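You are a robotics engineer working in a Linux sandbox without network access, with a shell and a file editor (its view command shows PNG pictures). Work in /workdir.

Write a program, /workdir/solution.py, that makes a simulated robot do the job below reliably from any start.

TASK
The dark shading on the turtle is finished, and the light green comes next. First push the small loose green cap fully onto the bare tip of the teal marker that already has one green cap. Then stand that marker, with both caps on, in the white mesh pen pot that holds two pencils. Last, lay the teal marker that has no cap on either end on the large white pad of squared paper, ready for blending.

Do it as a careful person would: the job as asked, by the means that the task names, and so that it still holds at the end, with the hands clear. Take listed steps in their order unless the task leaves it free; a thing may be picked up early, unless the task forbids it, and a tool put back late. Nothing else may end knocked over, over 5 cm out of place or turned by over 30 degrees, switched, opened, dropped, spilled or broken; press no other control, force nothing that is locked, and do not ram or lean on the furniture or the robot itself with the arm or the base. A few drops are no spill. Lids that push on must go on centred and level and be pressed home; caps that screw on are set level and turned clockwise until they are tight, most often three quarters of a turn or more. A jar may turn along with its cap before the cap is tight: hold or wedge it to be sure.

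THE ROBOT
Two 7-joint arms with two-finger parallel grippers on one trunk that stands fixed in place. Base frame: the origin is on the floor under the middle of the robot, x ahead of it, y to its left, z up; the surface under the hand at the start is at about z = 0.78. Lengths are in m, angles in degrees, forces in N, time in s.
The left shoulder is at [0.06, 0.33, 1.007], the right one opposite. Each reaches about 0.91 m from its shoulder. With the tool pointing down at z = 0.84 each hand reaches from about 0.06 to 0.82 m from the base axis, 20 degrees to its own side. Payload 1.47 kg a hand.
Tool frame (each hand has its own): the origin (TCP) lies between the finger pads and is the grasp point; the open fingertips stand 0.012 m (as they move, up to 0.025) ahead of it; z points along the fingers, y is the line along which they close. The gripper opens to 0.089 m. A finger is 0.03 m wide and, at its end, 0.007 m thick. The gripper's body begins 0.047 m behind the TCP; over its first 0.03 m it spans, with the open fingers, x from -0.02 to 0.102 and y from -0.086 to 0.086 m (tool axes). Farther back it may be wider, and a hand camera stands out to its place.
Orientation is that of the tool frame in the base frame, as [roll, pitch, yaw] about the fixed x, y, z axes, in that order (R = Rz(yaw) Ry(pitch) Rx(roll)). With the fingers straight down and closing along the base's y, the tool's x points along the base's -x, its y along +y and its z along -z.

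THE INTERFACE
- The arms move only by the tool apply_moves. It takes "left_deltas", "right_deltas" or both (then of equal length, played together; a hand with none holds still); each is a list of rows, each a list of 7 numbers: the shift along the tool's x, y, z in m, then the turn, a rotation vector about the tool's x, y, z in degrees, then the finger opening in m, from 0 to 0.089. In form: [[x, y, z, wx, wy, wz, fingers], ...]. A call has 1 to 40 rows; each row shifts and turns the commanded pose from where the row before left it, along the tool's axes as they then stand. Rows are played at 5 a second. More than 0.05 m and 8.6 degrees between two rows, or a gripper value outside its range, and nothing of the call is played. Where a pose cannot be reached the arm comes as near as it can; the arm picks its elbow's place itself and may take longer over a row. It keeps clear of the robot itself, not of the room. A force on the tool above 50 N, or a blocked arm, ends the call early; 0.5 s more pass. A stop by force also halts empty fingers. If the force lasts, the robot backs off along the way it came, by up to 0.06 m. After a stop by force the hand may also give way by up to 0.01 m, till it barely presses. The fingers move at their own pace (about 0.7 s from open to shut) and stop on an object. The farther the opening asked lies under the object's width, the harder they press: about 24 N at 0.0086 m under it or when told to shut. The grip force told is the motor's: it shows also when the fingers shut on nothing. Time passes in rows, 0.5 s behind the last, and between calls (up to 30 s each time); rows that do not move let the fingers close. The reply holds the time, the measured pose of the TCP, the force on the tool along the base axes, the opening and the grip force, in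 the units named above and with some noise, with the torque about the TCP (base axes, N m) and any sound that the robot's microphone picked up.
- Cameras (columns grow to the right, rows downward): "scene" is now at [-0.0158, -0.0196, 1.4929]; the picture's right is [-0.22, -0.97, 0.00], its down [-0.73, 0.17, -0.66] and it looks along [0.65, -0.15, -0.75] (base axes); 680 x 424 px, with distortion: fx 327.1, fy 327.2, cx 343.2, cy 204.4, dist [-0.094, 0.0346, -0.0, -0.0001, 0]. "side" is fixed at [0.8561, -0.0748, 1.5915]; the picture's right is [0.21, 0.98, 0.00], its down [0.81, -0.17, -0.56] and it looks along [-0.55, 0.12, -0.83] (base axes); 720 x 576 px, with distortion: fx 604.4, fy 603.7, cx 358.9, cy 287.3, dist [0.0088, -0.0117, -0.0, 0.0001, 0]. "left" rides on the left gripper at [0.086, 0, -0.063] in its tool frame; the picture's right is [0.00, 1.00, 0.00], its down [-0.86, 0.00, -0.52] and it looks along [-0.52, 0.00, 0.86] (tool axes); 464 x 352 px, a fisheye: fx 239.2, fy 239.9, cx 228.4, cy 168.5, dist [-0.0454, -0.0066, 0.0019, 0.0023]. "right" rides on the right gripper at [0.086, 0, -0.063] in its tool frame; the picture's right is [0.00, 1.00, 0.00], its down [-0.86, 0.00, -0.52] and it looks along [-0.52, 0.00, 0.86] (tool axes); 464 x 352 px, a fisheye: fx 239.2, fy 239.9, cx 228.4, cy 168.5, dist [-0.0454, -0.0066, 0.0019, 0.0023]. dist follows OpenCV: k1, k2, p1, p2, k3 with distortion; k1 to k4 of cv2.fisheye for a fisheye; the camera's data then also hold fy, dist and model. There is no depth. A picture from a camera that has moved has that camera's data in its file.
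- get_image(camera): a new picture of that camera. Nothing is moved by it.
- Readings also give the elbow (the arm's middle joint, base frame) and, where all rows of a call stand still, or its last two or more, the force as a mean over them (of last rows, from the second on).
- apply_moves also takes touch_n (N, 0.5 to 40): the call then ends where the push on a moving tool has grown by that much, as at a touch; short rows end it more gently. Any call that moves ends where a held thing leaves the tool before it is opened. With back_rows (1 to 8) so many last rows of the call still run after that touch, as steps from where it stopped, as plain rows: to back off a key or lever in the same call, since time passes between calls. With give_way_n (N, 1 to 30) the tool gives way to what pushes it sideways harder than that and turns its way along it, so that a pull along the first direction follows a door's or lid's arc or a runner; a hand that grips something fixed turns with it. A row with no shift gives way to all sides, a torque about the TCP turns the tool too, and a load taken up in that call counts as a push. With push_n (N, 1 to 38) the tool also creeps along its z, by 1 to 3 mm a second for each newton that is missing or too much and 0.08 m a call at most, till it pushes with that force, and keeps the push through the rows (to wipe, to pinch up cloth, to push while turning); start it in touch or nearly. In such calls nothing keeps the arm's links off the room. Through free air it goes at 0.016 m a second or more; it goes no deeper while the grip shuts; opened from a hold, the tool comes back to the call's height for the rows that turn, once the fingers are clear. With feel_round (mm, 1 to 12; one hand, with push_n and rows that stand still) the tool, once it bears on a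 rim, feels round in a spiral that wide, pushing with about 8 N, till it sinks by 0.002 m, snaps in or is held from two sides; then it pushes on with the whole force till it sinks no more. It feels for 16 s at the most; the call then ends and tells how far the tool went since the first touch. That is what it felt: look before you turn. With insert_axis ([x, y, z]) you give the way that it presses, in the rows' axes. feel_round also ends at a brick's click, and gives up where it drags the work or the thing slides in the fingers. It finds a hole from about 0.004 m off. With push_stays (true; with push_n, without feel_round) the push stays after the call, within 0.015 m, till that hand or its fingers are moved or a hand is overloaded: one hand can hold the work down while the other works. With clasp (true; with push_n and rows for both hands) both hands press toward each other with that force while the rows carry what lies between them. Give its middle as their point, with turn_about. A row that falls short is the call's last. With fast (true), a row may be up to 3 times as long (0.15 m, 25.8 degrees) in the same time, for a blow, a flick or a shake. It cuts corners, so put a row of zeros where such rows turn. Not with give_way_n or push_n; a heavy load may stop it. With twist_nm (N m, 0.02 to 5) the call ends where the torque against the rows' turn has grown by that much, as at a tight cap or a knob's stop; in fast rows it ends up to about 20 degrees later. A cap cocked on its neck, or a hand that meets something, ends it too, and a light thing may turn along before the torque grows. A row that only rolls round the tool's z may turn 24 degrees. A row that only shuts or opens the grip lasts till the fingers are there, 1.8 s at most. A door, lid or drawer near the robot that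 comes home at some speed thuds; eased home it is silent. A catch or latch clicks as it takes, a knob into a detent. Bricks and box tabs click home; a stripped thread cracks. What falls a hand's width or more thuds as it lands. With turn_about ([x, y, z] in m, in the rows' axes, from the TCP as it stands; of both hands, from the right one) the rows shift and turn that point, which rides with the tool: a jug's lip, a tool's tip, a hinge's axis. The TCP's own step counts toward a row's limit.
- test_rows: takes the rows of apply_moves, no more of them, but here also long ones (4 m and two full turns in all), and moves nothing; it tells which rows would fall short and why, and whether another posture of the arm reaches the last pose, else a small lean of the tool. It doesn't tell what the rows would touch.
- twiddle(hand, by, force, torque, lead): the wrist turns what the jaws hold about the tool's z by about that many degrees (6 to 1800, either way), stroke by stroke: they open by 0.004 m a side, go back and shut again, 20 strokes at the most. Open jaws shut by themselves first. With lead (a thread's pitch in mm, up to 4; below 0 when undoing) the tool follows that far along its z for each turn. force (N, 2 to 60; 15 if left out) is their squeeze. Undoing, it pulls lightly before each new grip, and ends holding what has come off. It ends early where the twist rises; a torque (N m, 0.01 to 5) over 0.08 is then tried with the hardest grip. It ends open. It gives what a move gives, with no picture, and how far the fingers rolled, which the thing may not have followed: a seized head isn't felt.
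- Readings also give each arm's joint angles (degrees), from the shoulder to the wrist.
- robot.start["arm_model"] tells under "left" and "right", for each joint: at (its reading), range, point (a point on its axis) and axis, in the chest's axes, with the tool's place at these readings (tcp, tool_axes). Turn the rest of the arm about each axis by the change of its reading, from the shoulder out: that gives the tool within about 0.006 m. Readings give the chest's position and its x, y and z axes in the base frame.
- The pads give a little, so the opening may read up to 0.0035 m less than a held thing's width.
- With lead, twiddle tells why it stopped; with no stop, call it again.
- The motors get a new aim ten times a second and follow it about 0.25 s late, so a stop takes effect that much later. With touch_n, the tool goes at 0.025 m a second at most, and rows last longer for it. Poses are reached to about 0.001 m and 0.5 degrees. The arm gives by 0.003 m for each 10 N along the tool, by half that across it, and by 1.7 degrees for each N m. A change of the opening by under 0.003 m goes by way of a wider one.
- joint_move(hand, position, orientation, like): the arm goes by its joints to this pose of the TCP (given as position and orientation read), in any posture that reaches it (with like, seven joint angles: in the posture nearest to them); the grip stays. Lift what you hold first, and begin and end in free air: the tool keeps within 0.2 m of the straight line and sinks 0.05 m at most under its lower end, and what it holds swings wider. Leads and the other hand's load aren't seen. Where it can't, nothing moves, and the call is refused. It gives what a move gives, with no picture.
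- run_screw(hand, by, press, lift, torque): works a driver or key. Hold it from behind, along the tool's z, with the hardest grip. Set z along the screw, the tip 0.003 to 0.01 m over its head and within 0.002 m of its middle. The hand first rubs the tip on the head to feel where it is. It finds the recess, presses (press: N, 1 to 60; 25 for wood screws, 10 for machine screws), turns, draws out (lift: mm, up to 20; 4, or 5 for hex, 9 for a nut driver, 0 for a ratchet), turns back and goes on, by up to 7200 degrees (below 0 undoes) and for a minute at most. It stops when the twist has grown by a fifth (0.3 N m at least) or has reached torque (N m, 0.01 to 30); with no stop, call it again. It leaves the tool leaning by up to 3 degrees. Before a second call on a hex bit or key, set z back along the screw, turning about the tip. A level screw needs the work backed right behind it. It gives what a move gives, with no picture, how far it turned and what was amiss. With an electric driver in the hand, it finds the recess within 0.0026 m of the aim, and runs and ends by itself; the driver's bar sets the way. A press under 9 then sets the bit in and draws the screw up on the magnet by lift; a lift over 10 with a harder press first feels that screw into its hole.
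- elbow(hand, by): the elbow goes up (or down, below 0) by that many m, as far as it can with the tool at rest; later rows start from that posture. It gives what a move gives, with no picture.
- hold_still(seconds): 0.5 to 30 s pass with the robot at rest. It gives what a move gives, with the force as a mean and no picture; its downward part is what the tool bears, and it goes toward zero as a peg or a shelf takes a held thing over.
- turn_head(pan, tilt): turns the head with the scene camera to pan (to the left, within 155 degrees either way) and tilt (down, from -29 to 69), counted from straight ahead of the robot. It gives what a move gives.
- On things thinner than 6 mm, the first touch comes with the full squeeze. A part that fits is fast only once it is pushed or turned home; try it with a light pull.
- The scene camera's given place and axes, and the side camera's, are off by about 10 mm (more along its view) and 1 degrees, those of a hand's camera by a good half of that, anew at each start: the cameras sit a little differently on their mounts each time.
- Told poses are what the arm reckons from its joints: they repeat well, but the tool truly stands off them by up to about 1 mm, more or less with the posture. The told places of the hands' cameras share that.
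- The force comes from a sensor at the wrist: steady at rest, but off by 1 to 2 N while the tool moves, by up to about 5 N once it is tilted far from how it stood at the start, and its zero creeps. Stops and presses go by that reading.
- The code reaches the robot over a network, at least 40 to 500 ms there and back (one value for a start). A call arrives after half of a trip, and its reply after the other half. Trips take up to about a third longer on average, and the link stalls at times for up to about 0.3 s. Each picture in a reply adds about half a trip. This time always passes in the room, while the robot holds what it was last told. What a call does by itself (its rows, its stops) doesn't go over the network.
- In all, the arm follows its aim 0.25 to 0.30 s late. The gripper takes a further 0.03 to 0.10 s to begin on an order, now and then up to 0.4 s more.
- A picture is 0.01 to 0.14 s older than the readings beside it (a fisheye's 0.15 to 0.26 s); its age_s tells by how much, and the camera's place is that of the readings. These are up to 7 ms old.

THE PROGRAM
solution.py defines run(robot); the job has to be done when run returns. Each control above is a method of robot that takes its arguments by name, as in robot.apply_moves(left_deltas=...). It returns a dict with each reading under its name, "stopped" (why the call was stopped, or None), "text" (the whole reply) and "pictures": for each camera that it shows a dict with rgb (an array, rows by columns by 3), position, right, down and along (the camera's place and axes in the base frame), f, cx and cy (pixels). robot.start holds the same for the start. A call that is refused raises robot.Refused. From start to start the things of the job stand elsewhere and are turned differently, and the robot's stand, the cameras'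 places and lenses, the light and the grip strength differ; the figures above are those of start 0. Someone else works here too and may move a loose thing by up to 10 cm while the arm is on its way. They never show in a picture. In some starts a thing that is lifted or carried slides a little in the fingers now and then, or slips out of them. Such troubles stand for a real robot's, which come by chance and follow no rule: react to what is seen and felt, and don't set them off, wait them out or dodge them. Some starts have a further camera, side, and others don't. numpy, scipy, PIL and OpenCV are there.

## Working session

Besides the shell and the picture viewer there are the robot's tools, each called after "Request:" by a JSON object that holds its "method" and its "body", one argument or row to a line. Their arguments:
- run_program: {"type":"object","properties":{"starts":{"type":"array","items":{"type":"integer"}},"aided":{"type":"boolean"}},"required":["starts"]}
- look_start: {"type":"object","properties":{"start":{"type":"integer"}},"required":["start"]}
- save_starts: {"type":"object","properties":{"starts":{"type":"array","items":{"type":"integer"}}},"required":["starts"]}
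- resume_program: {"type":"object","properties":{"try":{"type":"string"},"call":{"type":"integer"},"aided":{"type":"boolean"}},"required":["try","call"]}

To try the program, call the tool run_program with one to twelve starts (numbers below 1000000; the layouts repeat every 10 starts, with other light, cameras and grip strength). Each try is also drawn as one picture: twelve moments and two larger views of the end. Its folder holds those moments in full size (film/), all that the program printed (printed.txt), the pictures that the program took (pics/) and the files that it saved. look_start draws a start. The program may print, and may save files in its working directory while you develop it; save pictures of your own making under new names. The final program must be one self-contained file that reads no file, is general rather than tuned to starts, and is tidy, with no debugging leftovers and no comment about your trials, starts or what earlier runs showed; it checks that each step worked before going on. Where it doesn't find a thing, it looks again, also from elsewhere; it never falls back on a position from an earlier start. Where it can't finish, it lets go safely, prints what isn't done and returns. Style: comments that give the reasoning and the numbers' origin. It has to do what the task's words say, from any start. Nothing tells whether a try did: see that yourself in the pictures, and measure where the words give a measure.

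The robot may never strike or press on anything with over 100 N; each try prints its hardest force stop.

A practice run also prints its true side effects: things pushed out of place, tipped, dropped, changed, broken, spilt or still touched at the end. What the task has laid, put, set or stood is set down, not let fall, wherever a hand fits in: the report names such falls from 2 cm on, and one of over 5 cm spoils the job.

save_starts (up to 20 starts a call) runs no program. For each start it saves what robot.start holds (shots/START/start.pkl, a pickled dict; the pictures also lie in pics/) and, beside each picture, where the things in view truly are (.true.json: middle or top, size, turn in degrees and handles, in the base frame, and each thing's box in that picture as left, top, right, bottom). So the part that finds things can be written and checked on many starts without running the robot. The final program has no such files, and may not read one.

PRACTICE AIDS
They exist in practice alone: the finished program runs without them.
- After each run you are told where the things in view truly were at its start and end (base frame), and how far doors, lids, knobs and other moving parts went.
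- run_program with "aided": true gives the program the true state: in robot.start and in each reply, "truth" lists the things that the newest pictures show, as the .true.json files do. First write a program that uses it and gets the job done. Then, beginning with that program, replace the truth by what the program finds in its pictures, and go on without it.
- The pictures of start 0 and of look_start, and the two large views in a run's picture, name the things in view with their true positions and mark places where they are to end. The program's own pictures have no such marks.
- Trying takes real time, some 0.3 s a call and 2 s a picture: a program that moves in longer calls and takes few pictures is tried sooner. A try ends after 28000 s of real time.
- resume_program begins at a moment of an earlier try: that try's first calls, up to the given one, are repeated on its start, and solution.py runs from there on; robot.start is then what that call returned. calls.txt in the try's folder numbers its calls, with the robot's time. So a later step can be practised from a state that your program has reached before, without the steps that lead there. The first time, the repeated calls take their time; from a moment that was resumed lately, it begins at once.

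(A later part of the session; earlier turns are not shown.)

Request:
{"method": "run_program", "body": {
  "starts": [7000,7011,7022,7033,7044,7055,7066,7077,7088,7099]
}}

```text
start 7000: the program ran to its end; ended at 271 s after 103 calls; force stops 0; side effects: none; picture: runs/032_start7000/film.png
truly, at the start (base frame, m): dark green marker middle [0.622, 0.178, 0.786], turned -126.0 degrees; pen pot top [0.315, -0.197, 0.784], turned -129.0 degrees; light green marker middle [0.36, 0.115, 0.786], turned 0.0 degrees; grid paper pad middle [0.543, -0.082, 0.782], turned 90.0 degrees; pencil middle [0.308, -0.213, 0.857], turned -129.0 degrees; pencil middle [0.3, -0.207, 0.857], turned -129.0 degrees; dark green fine tip cap middle [0.559, 0.222, 0.787], turned 54.0 degrees; pen pot middle [0.315, -0.197, 0.829], turned -129.0 degrees; dark green brush tip cap middle [0.42, -0.08, 0.797], turned -90.0 degrees; white card panel middle [0.548, -0.295, 0.78], its own corners [[0.48, -0.25, 0.78], [0.483, -0.345, 0.78], [0.616, -0.34, 0.78], [0.613, -0.245, 0.78]], 100% lying open; turtle card strip middle [0.549, -0.115, 0.784], its own corners [[0.638, -0.178, 0.784], [0.512, -0.012, 0.784], [0.459, -0.051, 0.784], [0.585, -0.218, 0.784]], 100% lying open; thanks stamp middle [0.645, 0.335, 0.789], turned -82.0 degrees; green card strip middle [0.54, -0.41, 0.78], its own corners [[0.488, -0.375, 0.78], [0.483, -0.435, 0.78], [0.592, -0.445, 0.78], [0.597, -0.385, 0.78]], 100% lying open; stamp scrubber middle [0.525, 0.44, 0.786], turned -88.0 degrees; turtle stamp middle [0.744, 0.071, 0.789], turned -40.0 degrees; flower stamp middle [0.65, 0.425, 0.789], turned -100.0 degrees
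truly, at the end (base frame, m): dark green marker middle [0.296, -0.183, 0.878], turned -129.0 degrees; pen pot top [0.315, -0.197, 0.784], turned -129.0 degrees; light green marker middle [0.569, -0.048, 0.79], turned 34.0 degrees; grid paper pad middle [0.543, -0.082, 0.782], turned 90.0 degrees; spray button middle [0.53, 0.575, 0.892], slid to -0.0 (shut 0.0, open 0.006); stamp cleaner spray middle [0.53, 0.575, 0.83], turned -90.0 degrees; dotted embossing plate middle [0.525, -0.575, 0.783], turned -88.0 degrees; gift box lid middle [0.525, 0.74, 0.816], turned -84.0 degrees; stamp scrubber middle [0.525, 0.44, 0.786], turned -88.0 degrees; gift box middle [0.525, 0.74, 0.8], turned -84.0 degrees; green card strip middle [0.54, -0.41, 0.78], its own corners [[0.488, -0.375, 0.78], [0.483, -0.435, 0.78], [0.592, -0.445, 0.78], [0.597, -0.385, 0.78]], 100% lying open; dark green brush tip cap middle [0.296, -0.183, 0.925], turned 141.0 degrees; pencil middle [0.308, -0.213, 0.857], turned -129.0 degrees; pencil middle [0.3, -0.207, 0.857], turned -129.0 degrees; star stamp middle [0.645, 0.505, 0.789], turned -70.0 degrees; pen pot middle [0.315, -0.197, 0.829], turned -129.0 degrees
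truly, parts that move: spray button slides from 0 (shut) to 6 (open) mm: -0 at the start, -0 to -0 on the way, -0 at the end; square punch ram slides from 0 (shut) to 8 (open) mm: -0 at the start, -0 to -0 on the way, -0 at the end; square punch lever turns from 0 (shut) to 20 (open) degrees: -0 at the start, -0 to -0 on the way, -0 at the end; embossing machine crank turns from 0 (shut) to 360 (open) degrees: -0 at the start, -0 to -0 on the way, -0 at the end; rubber roller turns from 0 (shut) to 360 (open) degrees: -0 at the start, -0 to -0 on the way, -0 at the end; steel roller turns from 0 (shut) to 360 (open) degrees: -0 at the start, -0 to -0 on the way, -0 at the end; heat tool switch slides from 0 (shut) to 10 (open) mm: 0 at the start, 0 to 0 on the way, 0 at the end; turtle stamp case lid turns from 0 (shut) to 178 (open) degrees: -0 at the start, -0 to -0 on the way, -0 at the end
The job is done.

start 7011: the program ran to its end; ended at 254 s after 98 calls; force stops 0; side effects: none; picture: runs/032_start7011/film.png
truly, at the start (base frame, m): dark green marker middle [0.672, 0.228, 0.786], turned -126.0 degrees; pen pot top [0.402, -0.113, 0.784], turned -4.0 degrees; light green marker middle [0.41, 0.165, 0.786], turned 0.0 degrees; grid paper pad middle [0.612, -0.093, 0.782], turned -88.0 degrees; pencil middle [0.419, -0.109, 0.857], turned -4.0 degrees; pencil middle [0.418, -0.119, 0.857], turned -3.0 degrees; spray button middle [0.58, 0.625, 0.892], slid to -0.0 (shut 0.0, open 0.006); pen pot middle [0.402, -0.113, 0.829], turned -4.0 degrees; stamp cleaner spray middle [0.58, 0.625, 0.83], turned -90.0 degrees; dark green brush tip cap middle [0.47, -0.03, 0.797], turned -90.0 degrees; gift box lid middle [0.575,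 0.79, 0.816], turned -84.0 degrees; stamp scrubber middle [0.575, 0.49, 0.786], turned -88.0 degrees; gift box middle [0.575, 0.79, 0.8], turned -84.0 degrees; turtle card strip middle [0.605, -0.061, 0.784], its own corners [[0.513, -0.001, 0.784], [0.646, -0.162, 0.784], [0.697, -0.12, 0.784], [0.564, 0.041, 0.784]], 100% lying open; white card panel middle [0.598, -0.245, 0.78], its own corners [[0.53, -0.2, 0.78], [0.533, -0.295, 0.78], [0.666, -0.29, 0.78], [0.663, -0.195, 0.78]], 100% lying open; star stamp middle [0.695, 0.555, 0.789], turned -70.0 degrees
truly, at the end (base frame, m): dark green marker middle [0.403, -0.09, 0.878], turned -3.0 degrees; pen pot top [0.402, -0.113, 0.784], turned -4.0 degrees; light green marker middle [0.569, -0.103, 0.79], turned 42.0 degrees; grid paper pad middle [0.612, -0.093, 0.782], turned -88.0 degrees; spray button middle [0.58, 0.625, 0.892], slid to -0.0 (shut 0.0, open 0.006); stamp cleaner spray middle [0.58, 0.625, 0.83], turned -90.0 degrees; dotted embossing plate middle [0.575, -0.525, 0.783], turned -88.0 degrees; stamp scrubber middle [0.575, 0.49, 0.786], turned -88.0 degrees; gift box lid middle [0.575, 0.79, 0.816], turned -84.0 degrees; gift box middle [0.575, 0.79, 0.8], turned -84.0 degrees
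truly, parts that move: spray button slides from 0 (shut) to 6 (open) mm: -0 at the start, -0 to -0 on the way, -0 at the end; square punch ram slides from 0 (shut) to 8 (open) mm: -0 at the start, -0 to -0 on the way, -0 at the end; square punch lever turns from 0 (shut) to 20 (open) degrees: -0 at the start, -0 to -0 on the way, -0 at the end; turtle stamp case lid turns from 0 (shut) to 178 (open) degrees: -0 at the start, -0 to -0 on the way, -0 at the end
The job is done.

start 7022: the program ran to its end; ended at 255 s after 111 calls; force stops 0; side effects: none; picture: runs/032_start7022/film.png
truly, at the start (base frame, m): dark green marker middle [0.722, 0.228, 0.786], turned -126.0 degrees; pen pot top [0.379, -0.388, 0.784], turned -137.0 degrees; light green marker middle [0.46, 0.165, 0.786], turned 0.0 degrees; grid paper pad middle [0.666, -0.161, 0.782], turned 108.0 degrees; spray button middle [0.63, 0.625, 0.892], slid to -0.0 (shut 0.0, open 0.006); pencil middle [0.363, -0.396, 0.857], turned -136.0 degrees; pencil middle [0.37, -0.403, 0.857], turned -137.0 degrees; stamp cleaner spray middle [0.63, 0.625, 0.83], turned -90.0 degrees; pen pot middle [0.379, -0.388, 0.829], turned -137.0 degrees; gift box lid middle [0.625, 0.79, 0.816], turned -84.0 degrees; gift box middle [0.625, 0.79, 0.8], turned -84.0 degrees; dark green brush tip cap middle [0.52, -0.03, 0.797], turned -90.0 degrees; stamp scrubber middle [0.625, 0.49, 0.786], turned -88.0 degrees; white card panel middle [0.648, -0.245, 0.78], its own corners [[0.58, -0.2, 0.78], [0.583, -0.295, 0.78], [0.716, -0.29, 0.78], [0.713, -0.195, 0.78]], 100% lying open; green card strip middle [0.64, -0.36, 0.78], its own corners [[0.588, -0.325, 0.78], [0.583, -0.385, 0.78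], [0.692, -0.395, 0.78], [0.697, -0.335, 0.78]], 100% lying open; turtle card strip middle [0.682, -0.19, 0.784], its own corners [[0.787, -0.222, 0.784], [0.615, -0.104, 0.784], [0.577, -0.158, 0.784], [0.749, -0.277, 0.784]], 100% lying open
truly, at the end (base frame, m): dark green marker middle [0.363, -0.372, 0.878], turned 39.0 degrees; pen pot top [0.379, -0.388, 0.784], turned -137.0 degrees; light green marker middle [0.698, -0.139, 0.79], turned -124.0 degrees; grid paper pad middle [0.665, -0.164, 0.782], turned 111.0 degrees; dark green brush tip cap middle [0.363, -0.372, 0.925], turned -140.0 degrees; pencil middle [0.37, -0.403, 0.857], turned -137.0 degrees; pencil middle [0.363, -0.396, 0.857], turned -136.0 degrees; pen pot middle [0.379, -0.388, 0.829], turned -137.0 degrees; dark green fine tip cap middle [0.363, -0.372, 0.801], turned -141.0 degrees; spray button middle [0.63, 0.625, 0.892], slid to -0.0 (shut 0.0, open 0.006); stamp cleaner spray middle [0.63, 0.625, 0.83], turned -90.0 degrees; dotted embossing plate middle [0.625, -0.525, 0.783], turned -88.0 degrees; stamp scrubber middle [0.625, 0.49, 0.786], turned -88.0 degrees
truly, parts that move: spray button slides from 0 (shut) to 6 (open) mm: -0 at the start, -0 to -0 on the way, -0 at the end; square punch ram slides from 0 (shut) to 8 (open) mm: -0 at the start, -0 to -0 on the way, -0 at the end; square punch lever turns from 0 (shut) to 20 (open) degrees: -0 at the start, -0 to -0 on the way, -0 at the end; turtle stamp case lid turns from 0 (shut) to 178 (open) degrees: -0 at the start, -0 to -0 on the way, -0 at the end; embossing machine crank turns from 0 (shut) to 360 (open) degrees: -0 at the start, -0 to -0 on the way, -0 at the end
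While capping the marker: the loose cap slipped out of the fingers.
The job is done.

start 7033: the program ran to its end; ended at 219 s after 93 calls; force stops 0; side effects: none; picture: runs/032_start7033/film.png
truly, at the start (base frame, m): dark green marker middle [0.671, 0.278, 0.786], turned -126.0 degrees; pen pot top [0.467, -0.246, 0.784], turned -1.0 degrees; light green marker middle [0.41, 0.215, 0.786], turned 0.0 degrees; grid paper pad middle [0.604, 0.0, 0.782], turned -3.0 degrees; pencil middle [0.484, -0.241, 0.857], turned -2.0 degrees; pencil middle [0.483, -0.252, 0.857], turned -1.0 degrees; pen pot middle [0.467, -0.246, 0.829], turned -1.0 degrees; dark green brush tip cap middle [0.47, 0.02, 0.797], turned -90.0 degrees; turtle card strip middle [0.571, -0.004, 0.784], its own corners [[0.503, -0.09, 0.784], [0.676, 0.027, 0.784], [0.639, 0.082, 0.784], [0.466, -0.035, 0.784]], 100% lying open; white card panel middle [0.598, -0.195, 0.78], its own corners [[0.53, -0.15, 0.78], [0.533, -0.245, 0.78], [0.666, -0.24, 0.78], [0.663, -0.145, 0.78]], 100% lying open; spray button middle [0.58, 0.675, 0.892], slid to -0.0 (shut 0.0, open 0.006); stamp cleaner spray middle [0.58, 0.675, 0.83], turned -90.0 degrees; green card strip middle [0.59, -0.31, 0.78], its own corners [[0.538, -0.275, 0.78], [0.533, -0.335, 0.78], [0.642, -0.345, 0.78], [0.647, -0.285, 0.78]], 100% lying open; stamp scrubber middle [0.575, 0.54, 0.786], turned -88.0 degrees; gift box lid middle [0.575, 0.84, 0.816], turned -84.0 degrees; square punch ram middle [0.778, -0.2, 0.814], slid to -0.0 (shut 0.0, open 0.008)
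truly, at the end (base frame, m): dark green marker middle [0.468, -0.223, 0.878], turned 0.0 degrees; pen pot top [0.467, -0.246, 0.784], turned -1.0 degrees; light green marker middle [0.635, -0.028, 0.79], turned -59.0 degrees; grid paper pad middle [0.604, 0.0, 0.782], turned -3.0 degrees; spray button middle [0.58, 0.675, 0.892], slid to -0.0 (shut 0.0, open 0.006); stamp cleaner spray middle [0.58, 0.675, 0.83], turned -90.0 degrees; stamp scrubber middle [0.575, 0.54, 0.786], turned -88.0 degrees; dotted embossing plate middle [0.575, -0.475, 0.783], turned -88.0 degrees; dark green brush tip cap middle [0.468, -0.223, 0.925], turned 90.0 degrees; pencil middle [0.483, -0.252, 0.857], turned -1.0 degrees; pencil middle [0.484, -0.241, 0.857], turned -2.0 degrees; pen pot middle [0.467, -0.246, 0.829], turned -1.0 degrees; gift box lid middle [0.575, 0.84, 0.816], turned -84.0 degrees
truly, parts that move: spray button slides from 0 (shut) to 6 (open) mm: -0 at the start, -0 to -0 on the way, -0 at the end; square punch ram slides from 0 (shut) to 8 (open) mm: -0 at the start, -0 to -0 on the way, -0 at the end; square punch lever turns from 0 (shut) to 20 (open) degrees: -0 at the start, -0 to -0 on the way, -0 at the end; turtle stamp case lid turns from 0 (shut) to 178 (open) degrees: -0 at the start, -0 to -0 on the way, -0 at the end
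The job is done.

start 7044: the program ran to its end; ended at 210 s after 90 calls; force stops 0; side effects: none; picture: runs/032_start7044/film.png
truly, at the start (base frame, m): dark green marker middle [0.722, 0.228, 0.786], turned -126.0 degrees; pen pot top [0.378, -0.079, 0.784], turned -62.0 degrees; light green marker middle [0.46, 0.165, 0.786], turned 0.0 degrees; grid paper pad middle [0.65, -0.008, 0.782], turned -92.0 degrees; pencil middle [0.381, -0.096, 0.857], turned -61.0 degrees; pencil middle [0.391, -0.091, 0.857], turned -62.0 degrees; pen pot middle [0.378, -0.079, 0.829], turned -62.0 degrees; dark green brush tip cap middle [0.52, -0.03, 0.797], turned -90.0 degrees; spray button middle [0.63, 0.625, 0.892], slid to -0.0 (shut 0.0, open 0.006); stamp cleaner spray middle [0.63, 0.625, 0.83], turned -90.0 degrees; turtle card strip middle [0.645, 0.025, 0.784], its own corners [[0.558, 0.091, 0.784], [0.678, -0.08, 0.784], [0.732, -0.042, 0.784], [0.612, 0.129, 0.784]], 100% lying open; white card panel middle [0.648, -0.245, 0.78], its own corners [[0.58, -0.2, 0.78], [0.583, -0.295, 0.78], [0.716, -0.29, 0.78], [0.713, -0.195, 0.78]], 100% lying open; gift box lid middle [0.625, 0.79, 0.816], turned -84.0 degrees
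truly, at the end (base frame, m): dark green marker middle [0.359, -0.091, 0.878], turned -60.0 degrees; pen pot top [0.378, -0.079, 0.784], turned -62.0 degrees; light green marker middle [0.609, -0.019, 0.79], turned 34.0 degrees; grid paper pad middle [0.65, -0.008, 0.782], turned -92.0 degrees; spray button middle [0.63, 0.625, 0.892], slid to -0.0 (shut 0.0, open 0.006); stamp cleaner spray middle [0.63, 0.625, 0.83], turned -90.0 degrees; dotted embossing plate middle [0.625, -0.525, 0.783], turned -88.0 degrees; stamp scrubber middle [0.625, 0.49, 0.786], turned -88.0 degrees
truly, parts that move: spray button slides from 0 (shut) to 6 (open) mm: -0 at the start, -0 to -0 on the way, -0 at the end; square punch ram slides from 0 (shut) to 8 (open) mm: -0 at the start, -0 to -0 on the way, -0 at the end; square punch lever turns from 0 (shut) to 20 (open) degrees: -0 at the start, -0 to -0 on the way, -0 at the end; turtle stamp case lid turns from 0 (shut) to 178 (open) degrees: -0 at the start, -0 to -0 on the way, -0 at the end
The job is done.

start 7055: the program ran to its end; ended at 244 s after 98 calls; force stops 0; side effects: none; picture: runs/032_start7055/film.png
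truly, at the start (base frame, m): dark green marker middle [0.622, 0.228, 0.786], turned -126.0 degrees; pen pot top [0.352, -0.26, 0.784], turned 77.0 degrees; light green marker middle [0.36, 0.165, 0.786], turned 0.0 degrees; grid paper pad middle [0.55, -0.101, 0.782], turned 180.0 degrees; pencil middle [0.361, -0.245, 0.857], turned 77.0 degrees; pencil middle [0.351, -0.243, 0.857], turned 76.0 degrees; spray button middle [0.53, 0.625, 0.892], slid to -0.0 (shut 0.0, open 0.006); pen pot middle [0.352, -0.26, 0.829], turned 77.0 degrees; white card panel middle [0.548, -0.245, 0.78], its own corners [[0.48, -0.2, 0.78], [0.483, -0.295, 0.78], [0.616, -0.29, 0.78], [0.613, -0.195, 0.78]], 100% lying open; dark green brush tip cap middle [0.42, -0.03, 0.797], turned -90.0 degrees; stamp cleaner spray middle [0.53, 0.625, 0.83], turned -90.0 degrees; turtle card strip middle [0.583, -0.095, 0.784], its own corners [[0.647, -0.006, 0.784], [0.479, -0.131, 0.784], [0.519, -0.184, 0.784], [0.686, -0.059, 0.784]], 100% lying open; green card strip middle [0.54, -0.36, 0.78], its own corners [[0.488, -0.325, 0.78], [0.483, -0.385, 0.78], [0.592, -0.395, 0.78], [0.597, -0.335, 0.78]], 100% lying open; stamp scrubber middle [0.525, 0.49, 0.786], turned -88.0 degrees; gift box lid middle [0.525, 0.79, 0.816], turned -84.0 degrees; square punch ram middle [0.728, -0.25, 0.814], slid to -0.0 (shut 0.0, open 0.008)
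truly, at the end (base frame, m): dark green marker middle [0.378, -0.262, 0.878], turned -102.0 degrees; pen pot top [0.352, -0.26, 0.784], turned 77.0 degrees; light green marker middle [0.539, -0.059, 0.79], turned -54.0 degrees; grid paper pad middle [0.55, -0.101, 0.782], turned 180.0 degrees; spray button middle [0.53, 0.625, 0.892], slid to -0.0 (shut 0.0, open 0.006); stamp cleaner spray middle [0.53, 0.625, 0.83], turned -90.0 degrees; dark green brush tip cap middle [0.378, -0.262, 0.925], turned 168.0 degrees; dotted embossing plate middle [0.525, -0.525, 0.783], turned -88.0 degrees; stamp scrubber middle [0.525, 0.49, 0.786], turned -88.0 degrees; gift box lid middle [0.525, 0.79, 0.816], turned -84.0 degrees; pencil middle [0.361, -0.245, 0.857], turned 77.0 degrees; pencil middle [0.351, -0.243, 0.857], turned 76.0 degrees; pen pot middle [0.352, -0.26, 0.829], turned 77.0 degrees; gift box middle [0.525, 0.79, 0.8], turned -84.0 degrees; dark green fine tip cap middle [0.378, -0.262, 0.801], turned 78.0 degrees; green card strip middle [0.54, -0.36, 0.78], its own corners [[0.488, -0.325, 0.78], [0.483, -0.385, 0.78], [0.592, -0.395, 0.78], [0.597, -0.335, 0.78]], 100% lying open
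truly, parts that move: spray button slides from 0 (shut) to 6 (open) mm: -0 at the start, -0 to -0 on the way, -0 at the end; square punch ram slides from 0 (shut) to 8 (open) mm: -0 at the start, -0 to -0 on the way, -0 at the end; square punch lever turns from 0 (shut) to 20 (open) degrees: -0 at the start, -0 to -0 on the way, -0 at the end; turtle stamp case lid turns from 0 (shut) to 178 (open) degrees: -0 at the start, -0 to -0 on the way, -0 at the end
The job is done.

start 7066: the program ran to its end; ended at 241 s after 98 calls; force stops 0; side effects: none; picture: runs/032_start7066/film.png
truly, at the start (base frame, m): dark green marker middle [0.672, 0.228, 0.786], turned -126.0 degrees; pen pot top [0.438, -0.35, 0.784], turned 109.0 degrees; light green marker middle [0.41, 0.165, 0.786], turned 0.0 degrees; grid paper pad middle [0.647, -0.05, 0.782], turned -2.0 degrees; spray button middle [0.58, 0.625, 0.892], slid to -0.0 (shut 0.0, open 0.006); pencil middle [0.437, -0.333, 0.857], turned 110.0 degrees; pencil middle [0.427, -0.336, 0.857], turned 109.0 degrees; dark green brush tip cap middle [0.47, -0.03, 0.797], turned -90.0 degrees; stamp cleaner spray middle [0.58, 0.625, 0.83], turned -90.0 degrees; pen pot middle [0.438, -0.35, 0.829], turned 109.0 degrees; stamp scrubber middle [0.575, 0.49, 0.786], turned -88.0 degrees; gift box lid middle [0.575, 0.79, 0.816], turned -84.0 degrees; turtle card strip middle [0.614, -0.055, 0.784], its own corners [[0.547, -0.142, 0.784], [0.719, -0.022, 0.784], [0.681, 0.032, 0.784], [0.509, -0.087, 0.784]], 100% lying open; white card panel middle [0.598, -0.245, 0.78], its own corners [[0.53, -0.2, 0.78], [0.533, -0.295, 0.78], [0.666, -0.29, 0.78], [0.663, -0.195, 0.78]], 100% lying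 open; gift box middle [0.575, 0.79, 0.8], turned -84.0 degrees
truly, at the end (base frame, m): dark green marker middle [0.417, -0.36, 0.878], turned -72.0 degrees; pen pot top [0.438, -0.35, 0.784], turned 109.0 degrees; light green marker middle [0.68, -0.074, 0.79], turned -57.0 degrees; grid paper pad middle [0.647, -0.05, 0.782], turned -2.0 degrees; dark green brush tip cap middle [0.417, -0.36, 0.925], turned -72.0 degrees; spray button middle [0.58, 0.625, 0.892], slid to -0.0 (shut 0.0, open 0.006); pencil middle [0.427, -0.336, 0.857], turned 109.0 degrees; pencil middle [0.437, -0.333, 0.857], turned 110.0 degrees; dark green fine tip cap middle [0.417, -0.36, 0.801], turned 108.0 degrees; pen pot middle [0.438, -0.35, 0.829], turned 109.0 degrees; stamp cleaner spray middle [0.58, 0.625, 0.83], turned -90.0 degrees; dotted embossing plate middle [0.575, -0.525, 0.783], turned -88.0 degrees; stamp scrubber middle [0.575, 0.49, 0.786], turned -88.0 degrees; gift box lid middle [0.575, 0.79, 0.816], turned -84.0 degrees; gift box middle [0.575, 0.79, 0.8], turned -84.0 degrees
truly, parts that move: spray button slides from 0 (shut) to 6 (open) mm: -0 at the start, -0 to -0 on the way, -0 at the end; square punch ram slides from 0 (shut) to 8 (open) mm: -0 at the start, -0 to -0 on the way, -0 at the end; square punch lever turns from 0 (shut) to 20 (open) degrees: -0 at the start, -0 to -0 on the way, -0 at the end; turtle stamp case lid turns from 0 (shut) to 178 (open) degrees: -0 at the start, -0 to -0 on the way, -0 at the end
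The job is done.

start 7077: the program ran to its end; ended at 312 s after 120 calls; force stops 0; side effects: none; picture: runs/032_start7077/film.png
truly, at the start (base frame, m): dark green marker middle [0.622, 0.178, 0.786], turned -126.0 degrees; pen pot top [0.367, -0.356, 0.784], turned -31.0 degrees; light green marker middle [0.36, 0.115, 0.786], turned 0.0 degrees; grid paper pad middle [0.553, -0.065, 0.782], turned 76.0 degrees; spray button middle [0.53, 0.575, 0.892], slid to -0.0 (shut 0.0, open 0.006); pencil middle [0.384, -0.36, 0.857], turned -31.0 degrees; pencil middle [0.378, -0.369, 0.857], turned -31.0 degrees; stamp cleaner spray middle [0.53, 0.575, 0.83], turned -90.0 degrees; pen pot middle [0.367, -0.356, 0.829], turned -31.0 degrees; gift box lid middle [0.525, 0.74, 0.816], turned -84.0 degrees; dark green brush tip cap middle [0.42, -0.08, 0.797], turned -90.0 degrees; stamp scrubber middle [0.525, 0.44, 0.786], turned -88.0 degrees; gift box middle [0.525, 0.74, 0.8], turned -84.0 degrees; white card panel middle [0.548, -0.295, 0.78], its own corners [[0.48, -0.25, 0.78], [0.483, -0.345, 0.78], [0.616, -0.34, 0.78], [0.613, -0.245, 0.78]], 100% lying open; turtle card strip middle [0.551, -0.098, 0.784], its own corners [[0.622, -0.181, 0.784], [0.54, 0.011, 0.784], [0.479, -0.015, 0.784], [0.562, -0.207, 0.784]], 100% lying open; green card strip middle [0.54, -0.41, 0.78], its own corners [[0.488, -0.375, 0.78], [0.483, -0.435, 0.78], [0.592, -0.445, 0.78], [0.597, -0.385, 0.78]], 100% lying open
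truly, at the end (base frame, m): dark green marker middle [0.381, -0.336, 0.878], turned 150.0 degrees; pen pot top [0.367, -0.356, 0.784], turned -31.0 degrees; light green marker middle [0.587, -0.042, 0.79], turned 22.0 degrees; grid paper pad middle [0.553, -0.065, 0.782], turned 76.0 degrees; spray button middle [0.53, 0.575, 0.892], slid to -0.0 (shut 0.0, open 0.006); dark green brush tip cap middle [0.381, -0.336, 0.925], turned 150.0 degrees; pencil middle [0.378, -0.369, 0.857], turned -31.0 degrees; pencil middle [0.384, -0.36, 0.857], turned -31.0 degrees; stamp cleaner spray middle [0.53, 0.575, 0.83], turned -90.0 degrees; pen pot middle [0.367, -0.356, 0.829], turned -31.0 degrees; dotted embossing plate middle [0.525, -0.575, 0.783], turned -88.0 degrees; gift box lid middle [0.525, 0.74, 0.816], turned -84.0 degrees; dark green fine tip cap middle [0.381, -0.336, 0.801], turned -30.0 degrees; stamp scrubber middle [0.525, 0.44, 0.786], turned -88.0 degrees; gift box middle [0.525, 0.74, 0.8], turned -84.0 degrees; green card strip middle [0.54, -0.41, 0.78], its own corners [[0.488, -0.375, 0.78], [0.483, -0.435, 0.78], [0.592, -0.445, 0.78], [0.597, -0.385, 0.78]], 100% lying open
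truly, parts that move: spray button slides from 0 (shut) to 6 (open) mm: -0 at the start, -0 to -0 on the way, -0 at the end; square punch ram slides from 0 (shut) to 8 (open) mm: -0 at the start, -0 to -0 on the way, -0 at the end; square punch lever turns from 0 (shut) to 20 (open) degrees: -0 at the start, -0 to -0 on the way, -0 at the end; embossing machine crank turns from 0 (shut) to 360 (open) degrees: -0 at the start, -0 to -0 on the way, -0 at the end; rubber roller turns from 0 (shut) to 360 (open) degrees: -0 at the start, -0 to -0 on the way, -0 at the end; stamp press lid turns from 0 (shut) to 178 (open) degrees: -0 at the start, -0 to -0 on the way, -0 at the end; turtle stamp case lid turns from 0 (shut) to 178 (open) degrees: -0 at the start, -0 to -0 on the way, -0 at the end
The job is done.

start 7088: the program ran to its end; ended at 240 s after 97 calls; force stops 0; side effects: none; picture: runs/032_start7088/film.png
truly, at the start (base frame, m): dark green marker middle [0.722, 0.178, 0.786], turned -126.0 degrees; pen pot top [0.497, -0.145, 0.784], turned 6.0 degrees; light green marker middle [0.46, 0.115, 0.786], turned 0.0 degrees; grid paper pad middle [0.696, -0.008, 0.782], turned -92.0 degrees; pencil middle [0.513, -0.138, 0.857], turned 6.0 degrees; pencil middle [0.514, -0.149, 0.857], turned 6.0 degrees; pen pot middle [0.497, -0.145, 0.829], turned 6.0 degrees; dark green brush tip cap middle [0.52, -0.08, 0.797], turned -90.0 degrees; dark green fine tip cap middle [0.659, 0.222, 0.787], turned 54.0 degrees; white card panel middle [0.648, -0.295, 0.78], its own corners [[0.58, -0.25, 0.78], [0.583, -0.345, 0.78], [0.716, -0.34, 0.78], [0.713, -0.245, 0.78]], 100% lying open; turtle card strip middle [0.692, 0.025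, 0.784], its own corners [[0.605, 0.092, 0.784], [0.724, -0.08, 0.784], [0.779, -0.042, 0.784], [0.66, 0.13, 0.784]], 100% lying open; stamp scrubber middle [0.625, 0.44, 0.786], turned -88.0 degrees; green card strip middle [0.64, -0.41, 0.78], its own corners [[0.588, -0.375, 0.78], [0.583, -0.435, 0.78], [0.692, -0.445, 0.78], [0.697, -0.385, 0.78]], 100% lying open; thanks stamp middle [0.745, 0.335, 0.789], turned -82.0 degrees
truly, at the end (base frame, m): dark green marker middle [0.503, -0.169, 0.878], turned 6.0 degrees; pen pot top [0.497, -0.145, 0.784], turned 6.0 degrees; light green marker middle [0.649, -0.009, 0.79], turned 33.0 degrees; grid paper pad middle [0.696, -0.008, 0.782], turned -92.0 degrees; spray button middle [0.63, 0.575, 0.892], slid to -0.0 (shut 0.0, open 0.006); stamp cleaner spray middle [0.63, 0.575, 0.83], turned -90.0 degrees; dotted embossing plate middle [0.625, -0.575, 0.783], turned -88.0 degrees; gift box lid middle [0.625, 0.74, 0.816], turned -84.0 degrees; stamp scrubber middle [0.625, 0.44, 0.786], turned -88.0 degrees; gift box middle [0.625, 0.74, 0.8], turned -84.0 degrees
truly, parts that move: spray button slides from 0 (shut) to 6 (open) mm: -0 at the start, -0 to -0 on the way, -0 at the end; square punch ram slides from 0 (shut) to 8 (open) mm: -0 at the start, -0 to -0 on the way, -0 at the end; square punch lever turns from 0 (shut) to 20 (open) degrees: -0 at the start, -0 to -0 on the way, -0 at the end; stamp press lid turns from 0 (shut) to 178 (open) degrees: -0 at the start, -0 to -0 on the way, -0 at the end; turtle stamp case lid turns from 0 (shut) to 178 (open) degrees: -0 at the start, -0 to -0 on the way, -0 at the end
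The job is done.

start 7099: the program ran to its end; ended at 192 s after 86 calls; force stops 0; side effects: none; picture: runs/032_start7099/film.png
truly, at the start (base frame, m): dark green marker middle [0.622, 0.178, 0.786], turned -126.0 degrees; pen pot top [0.291, -0.125, 0.784], turned -154.0 degrees; light green marker middle [0.36, 0.115, 0.786], turned 0.0 degrees; grid paper pad middle [0.546, -0.04, 0.782], turned 6.0 degrees; pencil middle [0.278, -0.137, 0.857], turned -155.0 degrees; dark green brush tip cap middle [0.42, -0.08, 0.797], turned -90.0 degrees; pencil middle [0.274, -0.127, 0.857], turned -154.0 degrees; pen pot middle [0.291, -0.125, 0.829], turned -154.0 degrees; white card panel middle [0.548, -0.295, 0.78], its own corners [[0.48, -0.25, 0.78], [0.483, -0.345, 0.78], [0.616, -0.34, 0.78], [0.613, -0.245, 0.78]], 100% lying open; turtle card strip middle [0.514, -0.049, 0.784], its own corners [[0.46, -0.145, 0.784], [0.613, -0.002, 0.784], [0.568, 0.046, 0.784], [0.415, -0.097, 0.784]], 100% lying open; dark green fine tip cap middle [0.559, 0.222, 0.787], turned 54.0 degrees; green card strip middle [0.54, -0.41, 0.78], its own corners [[0.488, -0.375, 0.78], [0.483, -0.435, 0.78], [0.592, -0.445, 0.78], [0.597, -0.385, 0.78]], 100% lying open; square punch lever middle [0.754, -0.3, 0.833], turned to -0.0 degrees (shut 0.0, open 20.0); square punch middle [0.755, -0.3, 0.803], turned -90.0 degrees; thanks stamp middle [0.645, 0.335, 0.789], turned -82.0 degrees; stamp scrubber middle [0.525, 0.44, 0.786], turned -88.0 degrees
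truly, at the end (base frame, m): dark green marker middle [0.285, -0.103, 0.878], turned -156.0 degrees; pen pot top [0.291, -0.125, 0.784], turned -154.0 degrees; light green marker middle [0.583, -0.059, 0.79], turned -44.0 degrees; grid paper pad middle [0.546, -0.04, 0.782], turned 6.0 degrees; spray button middle [0.53, 0.575, 0.892], slid to -0.0 (shut 0.0, open 0.006); stamp cleaner spray middle [0.53, 0.575, 0.83], turned -90.0 degrees; dotted embossing plate middle [0.525, -0.575, 0.783], turned -88.0 degrees; gift box lid middle [0.525, 0.74, 0.816], turned -84.0 degrees; stamp scrubber middle [0.525, 0.44, 0.786], turned -88.0 degrees; gift box middle [0.525, 0.74, 0.8], turned -84.0 degrees; green card strip middle [0.54, -0.41, 0.78], its own corners [[0.488, -0.375, 0.78], [0.483, -0.435, 0.78], [0.592, -0.445, 0.78], [0.597, -0.385, 0.78]], 100% lying open; star stamp middle [0.645, 0.505, 0.789], turned -70.0 degrees
truly, parts that move: square punch lever turns from 0 (shut) to 20 (open) degrees: -0 at the start, -0 to -0 on the way, -0 at the end; spray button slides from 0 (shut) to 6 (open) mm: -0 at the start, -0 to -0 on the way, -0 at the end; square punch ram slides from 0 (shut) to 8 (open) mm: -0 at the start, -0 to -0 on the way, -0 at the end; embossing machine crank turns from 0 (shut) to 360 (open) degrees: -0 at the start, -0 to -0 on the way, -0 at the end; turtle stamp case lid turns from 0 (shut) to 178 (open) degrees: -0 at the start, -0 to -0 on the way, -0 at the end
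The job is done.
```

View /workdir/runs/032_start7022/film.png

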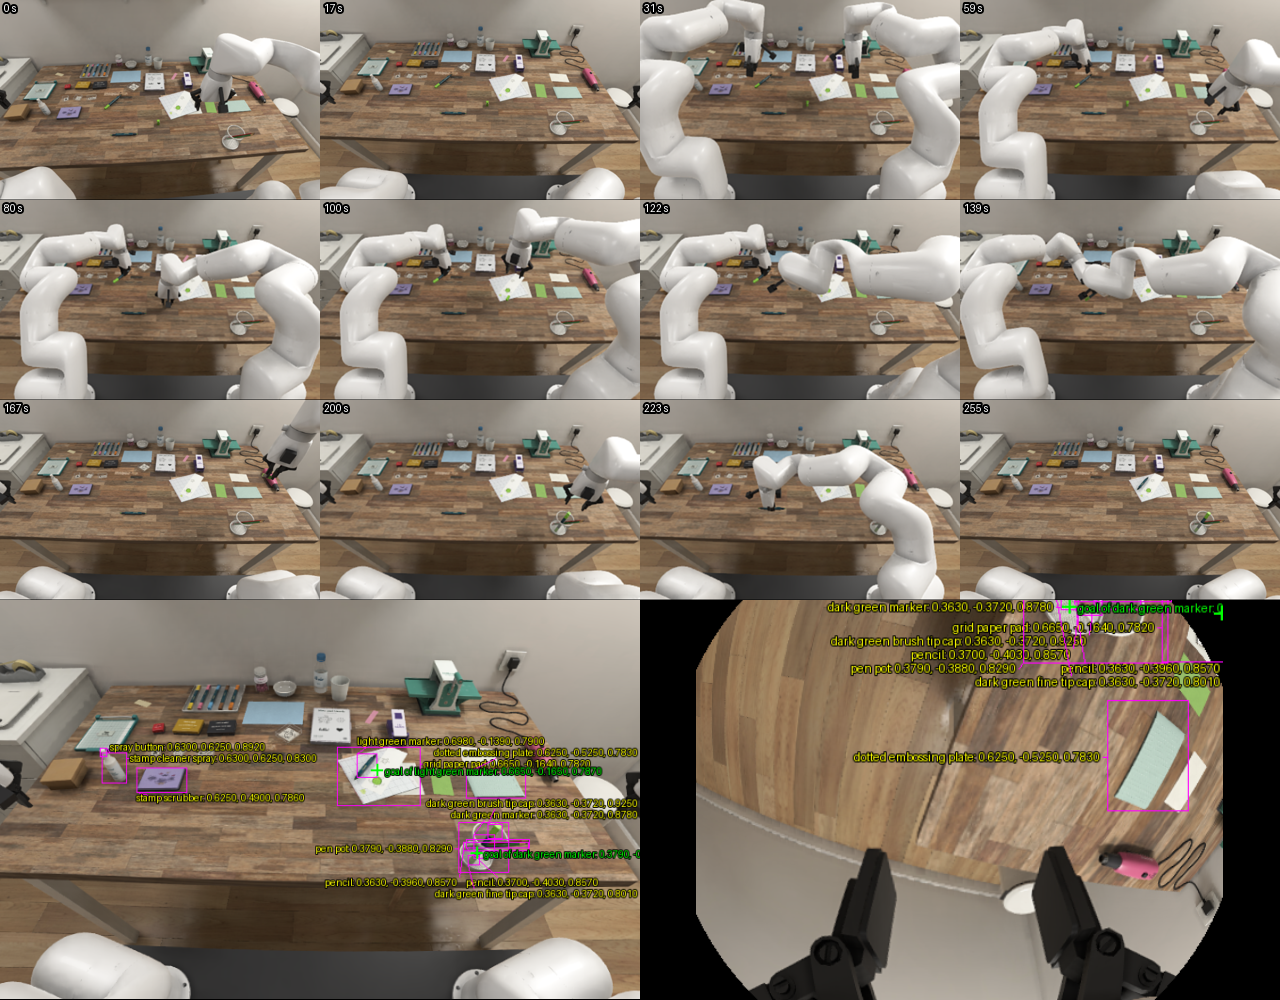

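View /workdir/runs/032_start7077/film.png

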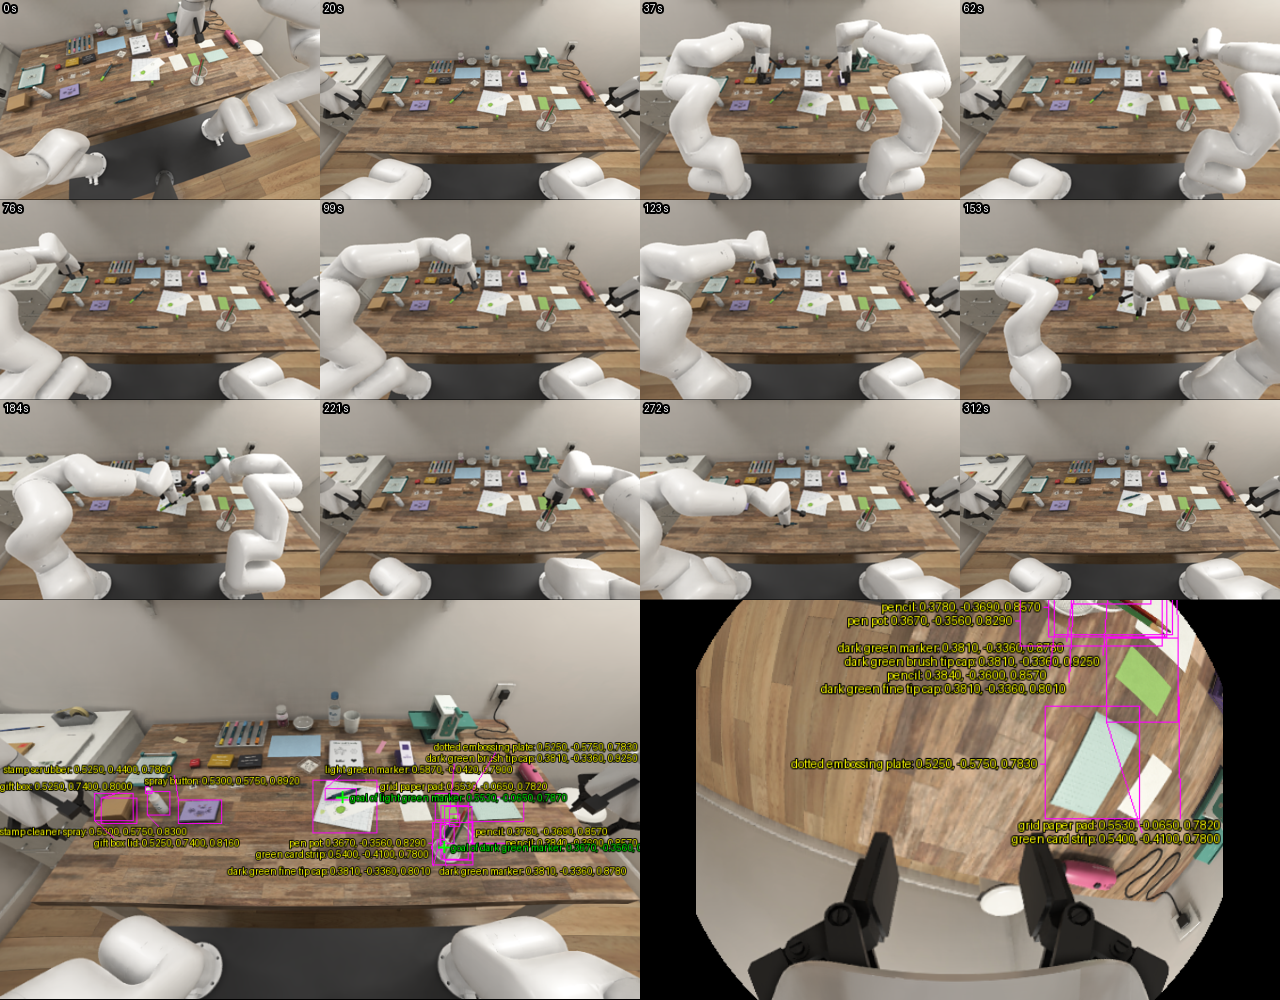

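```bash
cd /workdir && ls runs/032_start7022 runs/032_start7022/film && for d in runs/032_*; do echo $d; cat $d/printed.txt; done; cat runs/032_start7022/calls.txt | cut -c1-150 | head -120
```

```text
runs/032_start7022:
calls.txt
film
film.png
pics
printed.txt
solution.py

runs/032_start7022/film:
00_0s.png
01_17s.png
02_31s.png
03_59s.png
04_80s.png
05_100s.png
06_122s.png
07_139s.png
08_167s.png
09_200s.png
10_223s.png
11_255s.png
runs/032_start7000
The job is done.
runs/032_start7011
The job is done.
runs/032_start7022
While capping the marker: the loose cap slipped out of the fingers.
The job is done.
runs/032_start7033
The job is done.
runs/032_start7044
The job is done.
runs/032_start7055
The job is done.
runs/032_start7066
The job is done.
runs/032_start7077
The job is done.
runs/032_start7088
The job is done.
runs/032_start7099
The job is done.
1 1.2 s turn_head
2 9.8 s apply_moves
3 13.6 s apply_moves
4 17.3 s apply_moves
5 17.4 s get_image
6 22.3 s apply_moves
7 22.4 s get_image
8 22.5 s get_image
9 27.0 s apply_moves
10 27.1 s get_image
11 27.2 s get_image
12 30.6 s apply_moves
13 30.6 s get_image
14 30.8 s get_image
15 34.3 s apply_moves
16 34.4 s get_image
17 34.5 s get_image
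18 43.1 s apply_moves
19 43.2 s get_image
20 45.8 s apply_moves
21 45.9 s get_image
22 49.1 s apply_moves
23 49.2 s get_image
24 52.7 s apply_moves
25 52.8 s get_image
26 58.8 s apply_moves
27 58.9 s get_image
28 60.8 s apply_moves
29 65.5 s apply_moves
30 65.5 s get_image
31 67.3 s apply_moves
32 69.1 s apply_moves
33 73.6 s apply_moves
34 73.7 s get_image
35 75.7 s apply_moves
36 80.3 s apply_moves
37 80.4 s get_image
38 82.1 s apply_moves
39 83.9 s apply_moves
40 90.6 s apply_moves
41 95.2 s apply_moves
42 95.3 s get_image
43 100.2 s apply_moves
44 100.3 s get_image
45 104.6 s apply_moves
46 104.7 s get_image
47 107.0 s apply_moves
48 111.6 s apply_moves
49 111.7 s get_image
50 113.4 s apply_moves
51 115.2 s apply_moves
52 121.5 s apply_moves
53 126.6 s apply_moves
54 127.8 s elbow
55 129.1 s apply_moves
56 130.5 s apply_moves
57 130.6 s get_image
58 130.7 s get_image
59 132.6 s apply_moves
60 132.7 s get_image
61 132.8 s get_image
62 134.3 s apply_moves
63 139.0 s apply_moves
64 142.4 s apply_moves
65 143.8 s apply_moves
66 145.8 s apply_moves
67 145.9 s get_image
68 146.0 s get_image
69 151.2 s apply_moves
70 153.2 s joint_move
71 158.6 s apply_moves
72 158.7 s get_image
73 158.9 s get_image
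74 163.9 s apply_moves
75 164.0 s get_image
76 166.6 s apply_moves
77 166.6 s get_image
78 169.9 s apply_moves
79 170.0 s get_image
80 172.2 s apply_moves
81 172.2 s get_image
82 178.3 s apply_moves
83 178.4 s get_image
84 179.8 s apply_moves
85 188.4 s apply_moves
86 192.5 s apply_moves
87 193.9 s apply_moves
88 195.9 s apply_moves
89 200.0 s apply_moves
90 200.0 s get_image
91 203.7 s apply_moves
92 203.8 s get_image
93 211.3 s apply_moves
94 211.4 s get_image
95 214.5 s apply_moves
96 219.1 s apply_moves
97 219.2 s get_image
98 220.7 s apply_moves
99 222.5 s apply_moves
100 229.0 s apply_moves
101 229.1 s get_image
102 229.3 s get_image
103 231.5 s apply_moves
104 240.1 s apply_moves
105 241.8 s apply_moves
106 242.9 s apply_moves
107 244.3 s apply_moves
108 246.3 s apply_moves
109 248.8 s apply_moves
110 248.9 s get_image
111 255.4 s apply_moves
```

```bash
cd /workdir && cat runs/032_start7077/calls.txt | cut -c1-150 | head -64 | paste - - - - ; ls runs/032_start7077/pics | grep png | tr '\n' ' '; cat dev/pics.py; sed -n 130,226p src/f_find.py
```

```text
1 1.4 s turn_head	2 10.3 s apply_moves	3 14.4 s apply_moves	4 18.2 s apply_moves
5 19.8 s joint_move	6 20.1 s get_image	7 26.1 s apply_moves	8 26.4 s get_image
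9 26.9 s get_image	10 31.7 s apply_moves	11 32.0 s get_image	12 32.5 s get_image
13 36.0 s apply_moves	14 36.4 s get_image	15 36.9 s get_image	16 40.8 s apply_moves
17 41.1 s get_image	18 41.6 s get_image	19 50.7 s apply_moves	20 51.0 s get_image
21 56.0 s apply_moves	22 56.3 s get_image	23 60.1 s apply_moves	24 62.4 s joint_move
25 67.8 s apply_moves	26 69.7 s joint_move	27 70.0 s get_image	28 74.4 s apply_moves
29 75.8 s elbow	30 76.2 s get_image	31 79.5 s apply_moves	32 79.8 s get_image
33 84.5 s apply_moves	34 84.8 s get_image	35 87.9 s apply_moves	36 88.3 s get_image
37 91.8 s apply_moves	38 92.1 s get_image	39 94.7 s apply_moves	40 95.1 s get_image
41 99.1 s apply_moves	42 99.4 s get_image	43 104.2 s apply_moves	44 105.8 s elbow
45 106.1 s get_image	46 111.0 s apply_moves	47 111.3 s get_image	48 116.6 s apply_moves
49 117.0 s get_image	50 122.8 s apply_moves	51 123.2 s get_image	52 127.1 s apply_moves
53 127.4 s get_image	54 131.4 s apply_moves	55 131.7 s get_image	56 135.8 s apply_moves
57 136.1 s get_image	58 138.3 s apply_moves	59 143.2 s apply_moves	60 143.4 s get_image
61 145.7 s apply_moves	62 147.7 s apply_moves	63 153.3 s apply_moves	64 153.6 s get_image
000_left.png 000_right.png 000_scene.png 000_side.png 008_scene.png 011_left.png 012_right.png 015_left.png 016_right.png 018_left.png 019_right.png 022_left.png 023_right.png 026_right.png 029_right.png 036_scene.png 040_left.png 042_left.png 045_left.png 047_left.png 050_left.png 052_left.png 055_left.png 059_left.png 061_left.png 064_scene.png 066_left.png 069_left.png 072_left.png 074_left.png 078_left.png 083_right.png 086_right.png 095_left.png 096_right.png 098_left.png 099_right.png 107_left.png 108_right.png 112_right.png 113_right.png 121_right.png 124_right.png 126_right.png 129_left.png 132_left.png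 138_left.png 139_left.png 149_right.png import pickle,sys,cv2,numpy as np
# usage: pics.py out scale cols run:i,i,... ...
out,sc,cols=sys.argv[1],float(sys.argv[2]),int(sys.argv[3]); ims=[]
for a in sys.argv[4:]:
    run,idx=a.split(':'); L=pickle.load(open(f'/workdir/runs/{run}/log.pkl','rb'))
    P=[i for i,x in enumerate(L) if x[0]=='get_image']
    for i in idx.split(','):
        i=P[int(i[1:])] if i[0]=='p' else int(i)
        (cam,p),=L[i][2]['pictures'].items()
        im=cv2.resize(np.ascontiguousarray(np.asarray(p['rgb'])[...,::-1]),None,fx=sc,fy=sc,interpolation=cv2.INTER_CUBIC if sc>1 else cv2.INTER_AREA)
        cv2.putText(im,f'{run} {i} {cam}',(4,14),0,0.45,(0,255,255),1); ims.append(im)
H=max(i.shape[0] for i in ims);W=max(i.shape[1] for i in ims)
M=np.zeros((H*((len(ims)+cols-1)//cols),W*cols,3),np.uint8)
for k,i in enumerate(ims): M[k//cols*H:k//cols*H+i.shape[0],k%cols*W:k%cols*W+i.shape[1]]=i
cv2.imwrite(out,M)

    def clues(self, thing):
        """Places to look at: where it was, what the head's camera suggests, then all the table in reach."""
        if thing.clue is not None:
            yield thing.clue
        yield from self.likenesses(thing, self.overview())
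        for i, x in enumerate((0.5, 0.3, 0.7)):
            yield from (np.array([x, y, self.rig.table]) for y in np.linspace(0.45, -0.45, 6) * (-1) ** i)

    def need(self, thing):
        """Searches for a thing unless its place is known."""
        if thing.pose is not None:
            return
        self.viewpoints = []
        for point in self.clues(thing):
            # What shows only at the edge of a picture, or not in all its details, is looked at again.
            confirmed = False
            for _ in range(3):
                view = self.look_over(point)
                if view and self.sight(thing, view, point):
                    looked_at, point = point, apply(thing.pose, thing.middle)
                    confirmed = np.linalg.norm((point - looked_at)[:2]) < 0.06
                if thing.pose is None or confirmed and thing.clear:
                    break
            if confirmed:
                return
            thing.pose, thing.views = None, []
        raise Missing(f"{thing.name} is nowhere to be seen")

    def measure_holds(self, hands, cameras=None):
        """Measures how these hands hold their loads, which can slide and swivel between the pads.
        Tells whether the pictures showed that."""
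        views = [self.rig.look(hand, loads=True) for hand in cameras or hands]
        pads = [hand.pose @ shift(EZ * 0.015) for hand in hands]
        play = [0.003, 0.0007, 0.003, 0.005, 0.06, 0.005]

        def score(pen, poses):
            """Seen end on, a barrel is dark or grey with gloss, so the better view counts most."""
            scores = [pen.score(poses, view, alone=False) for view in views]
            return 0.7 * np.max(scores, 0) + 0.3 * np.mean(scores, 0)

        # Slides of a few mm and degrees are within the fit's reach; a right fit scores over 0.45, in glare over 0.25.
        # Larger slides are searched for only if need be, and that has to end in a clear fit: by sliding glossy
        # parts out of sight, a search can gain 0.1 or more for nothing.
        least, holds = 0.25, None
        for search in (False, True):
            for hand, axes in zip(hands, pads):
                pen = hand.load
                pen.pose = hand.pose @ centred(hand.hold)
                if search:
                    pivot = apply(inverse(pen.pose), axes[:3, 3])
                    pen.pose = climb(functools.partial(score, pen), pen.pose, pivot, axes[:3, 1], 0.016, 30, 13)[1]
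            poses = fit_outlines([(hand.load, axes, play) for hand, axes in zip(hands, pads)], views, 8 if search else 25)
            fit = min(score(hand.load, T[None])[0] for hand, T in zip(hands, poses))
            if fit > least:
                holds = [inverse(hand.pose) @ T for hand, T in zip(hands, poses)]
            if fit > 0.45:
                break
            least = max(0.45, fit + 0.1)
        for hand, hold in zip(hands, holds or [hand.hold for hand in hands]):
            hand.load.pose, hand.hold = hand.pose @ hold, hold
        return holds is not None

    def check_holds(self, hands):
        if not self.measure_holds(hands):
            raise Mishap("the pictures don't show how the fingers hold their load")

    def stands_in(self, marker, pot):
        """Takes fresh looks into the pot for the capped end of a marker that stands on its floor."""
        top = Pen(marker.name, [(-0.025, 0, HALF, HALF, TEAL)] + CAP_PARTS)  # what shows above the rim

        def disc(step, z):
            points = Chart((-0.03, -0.03), (0.03, 0.03), z, step).points.reshape(-1, 3)
            return points[np.linalg.norm(points[:, :2], axis=1) < POT_RADIUS - HALF]

        stands = np.array([frame(foot, rim - foot, EY) for foot in disc(0.015, POT_FLOOR) for rim in disc(0.003, POT_HEIGHT)])
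        pot.lose()
        self.need(pot)
        for again in range(3):
            view = again and self.look_over(pot.pose[:3, 3]) or pot.views[-1]
            poses = pot.pose @ stands @ shift(-EZ * marker.ends[0])
            top.pose = poses[top.score(poses, view, alone=False).argmax()]
            T, = fit_outlines([(top, top.pose, [0.003, 0.003, 0.002, 0.1, 0.1, 0.4])], [view])
            if top.score(T[None], view, alone=False)[0] > 0.45:
                marker.pose = T
                return True
        return False

    def lies_on(self, marker, pad):
        """Takes a fresh look at the pad; tells whether both ends of the marker are over it."""
        pad.lose()
        self.need(pad)
        if not self.sight(marker, pad.views[-1]):
            marker.lose()
            self.need(marker)
        return np.abs(apply(inverse(pad.pose) @ marker.pose, np.outer(marker.ends, EZ))[:, :2]).max() < PAD_SIDE / 2
```

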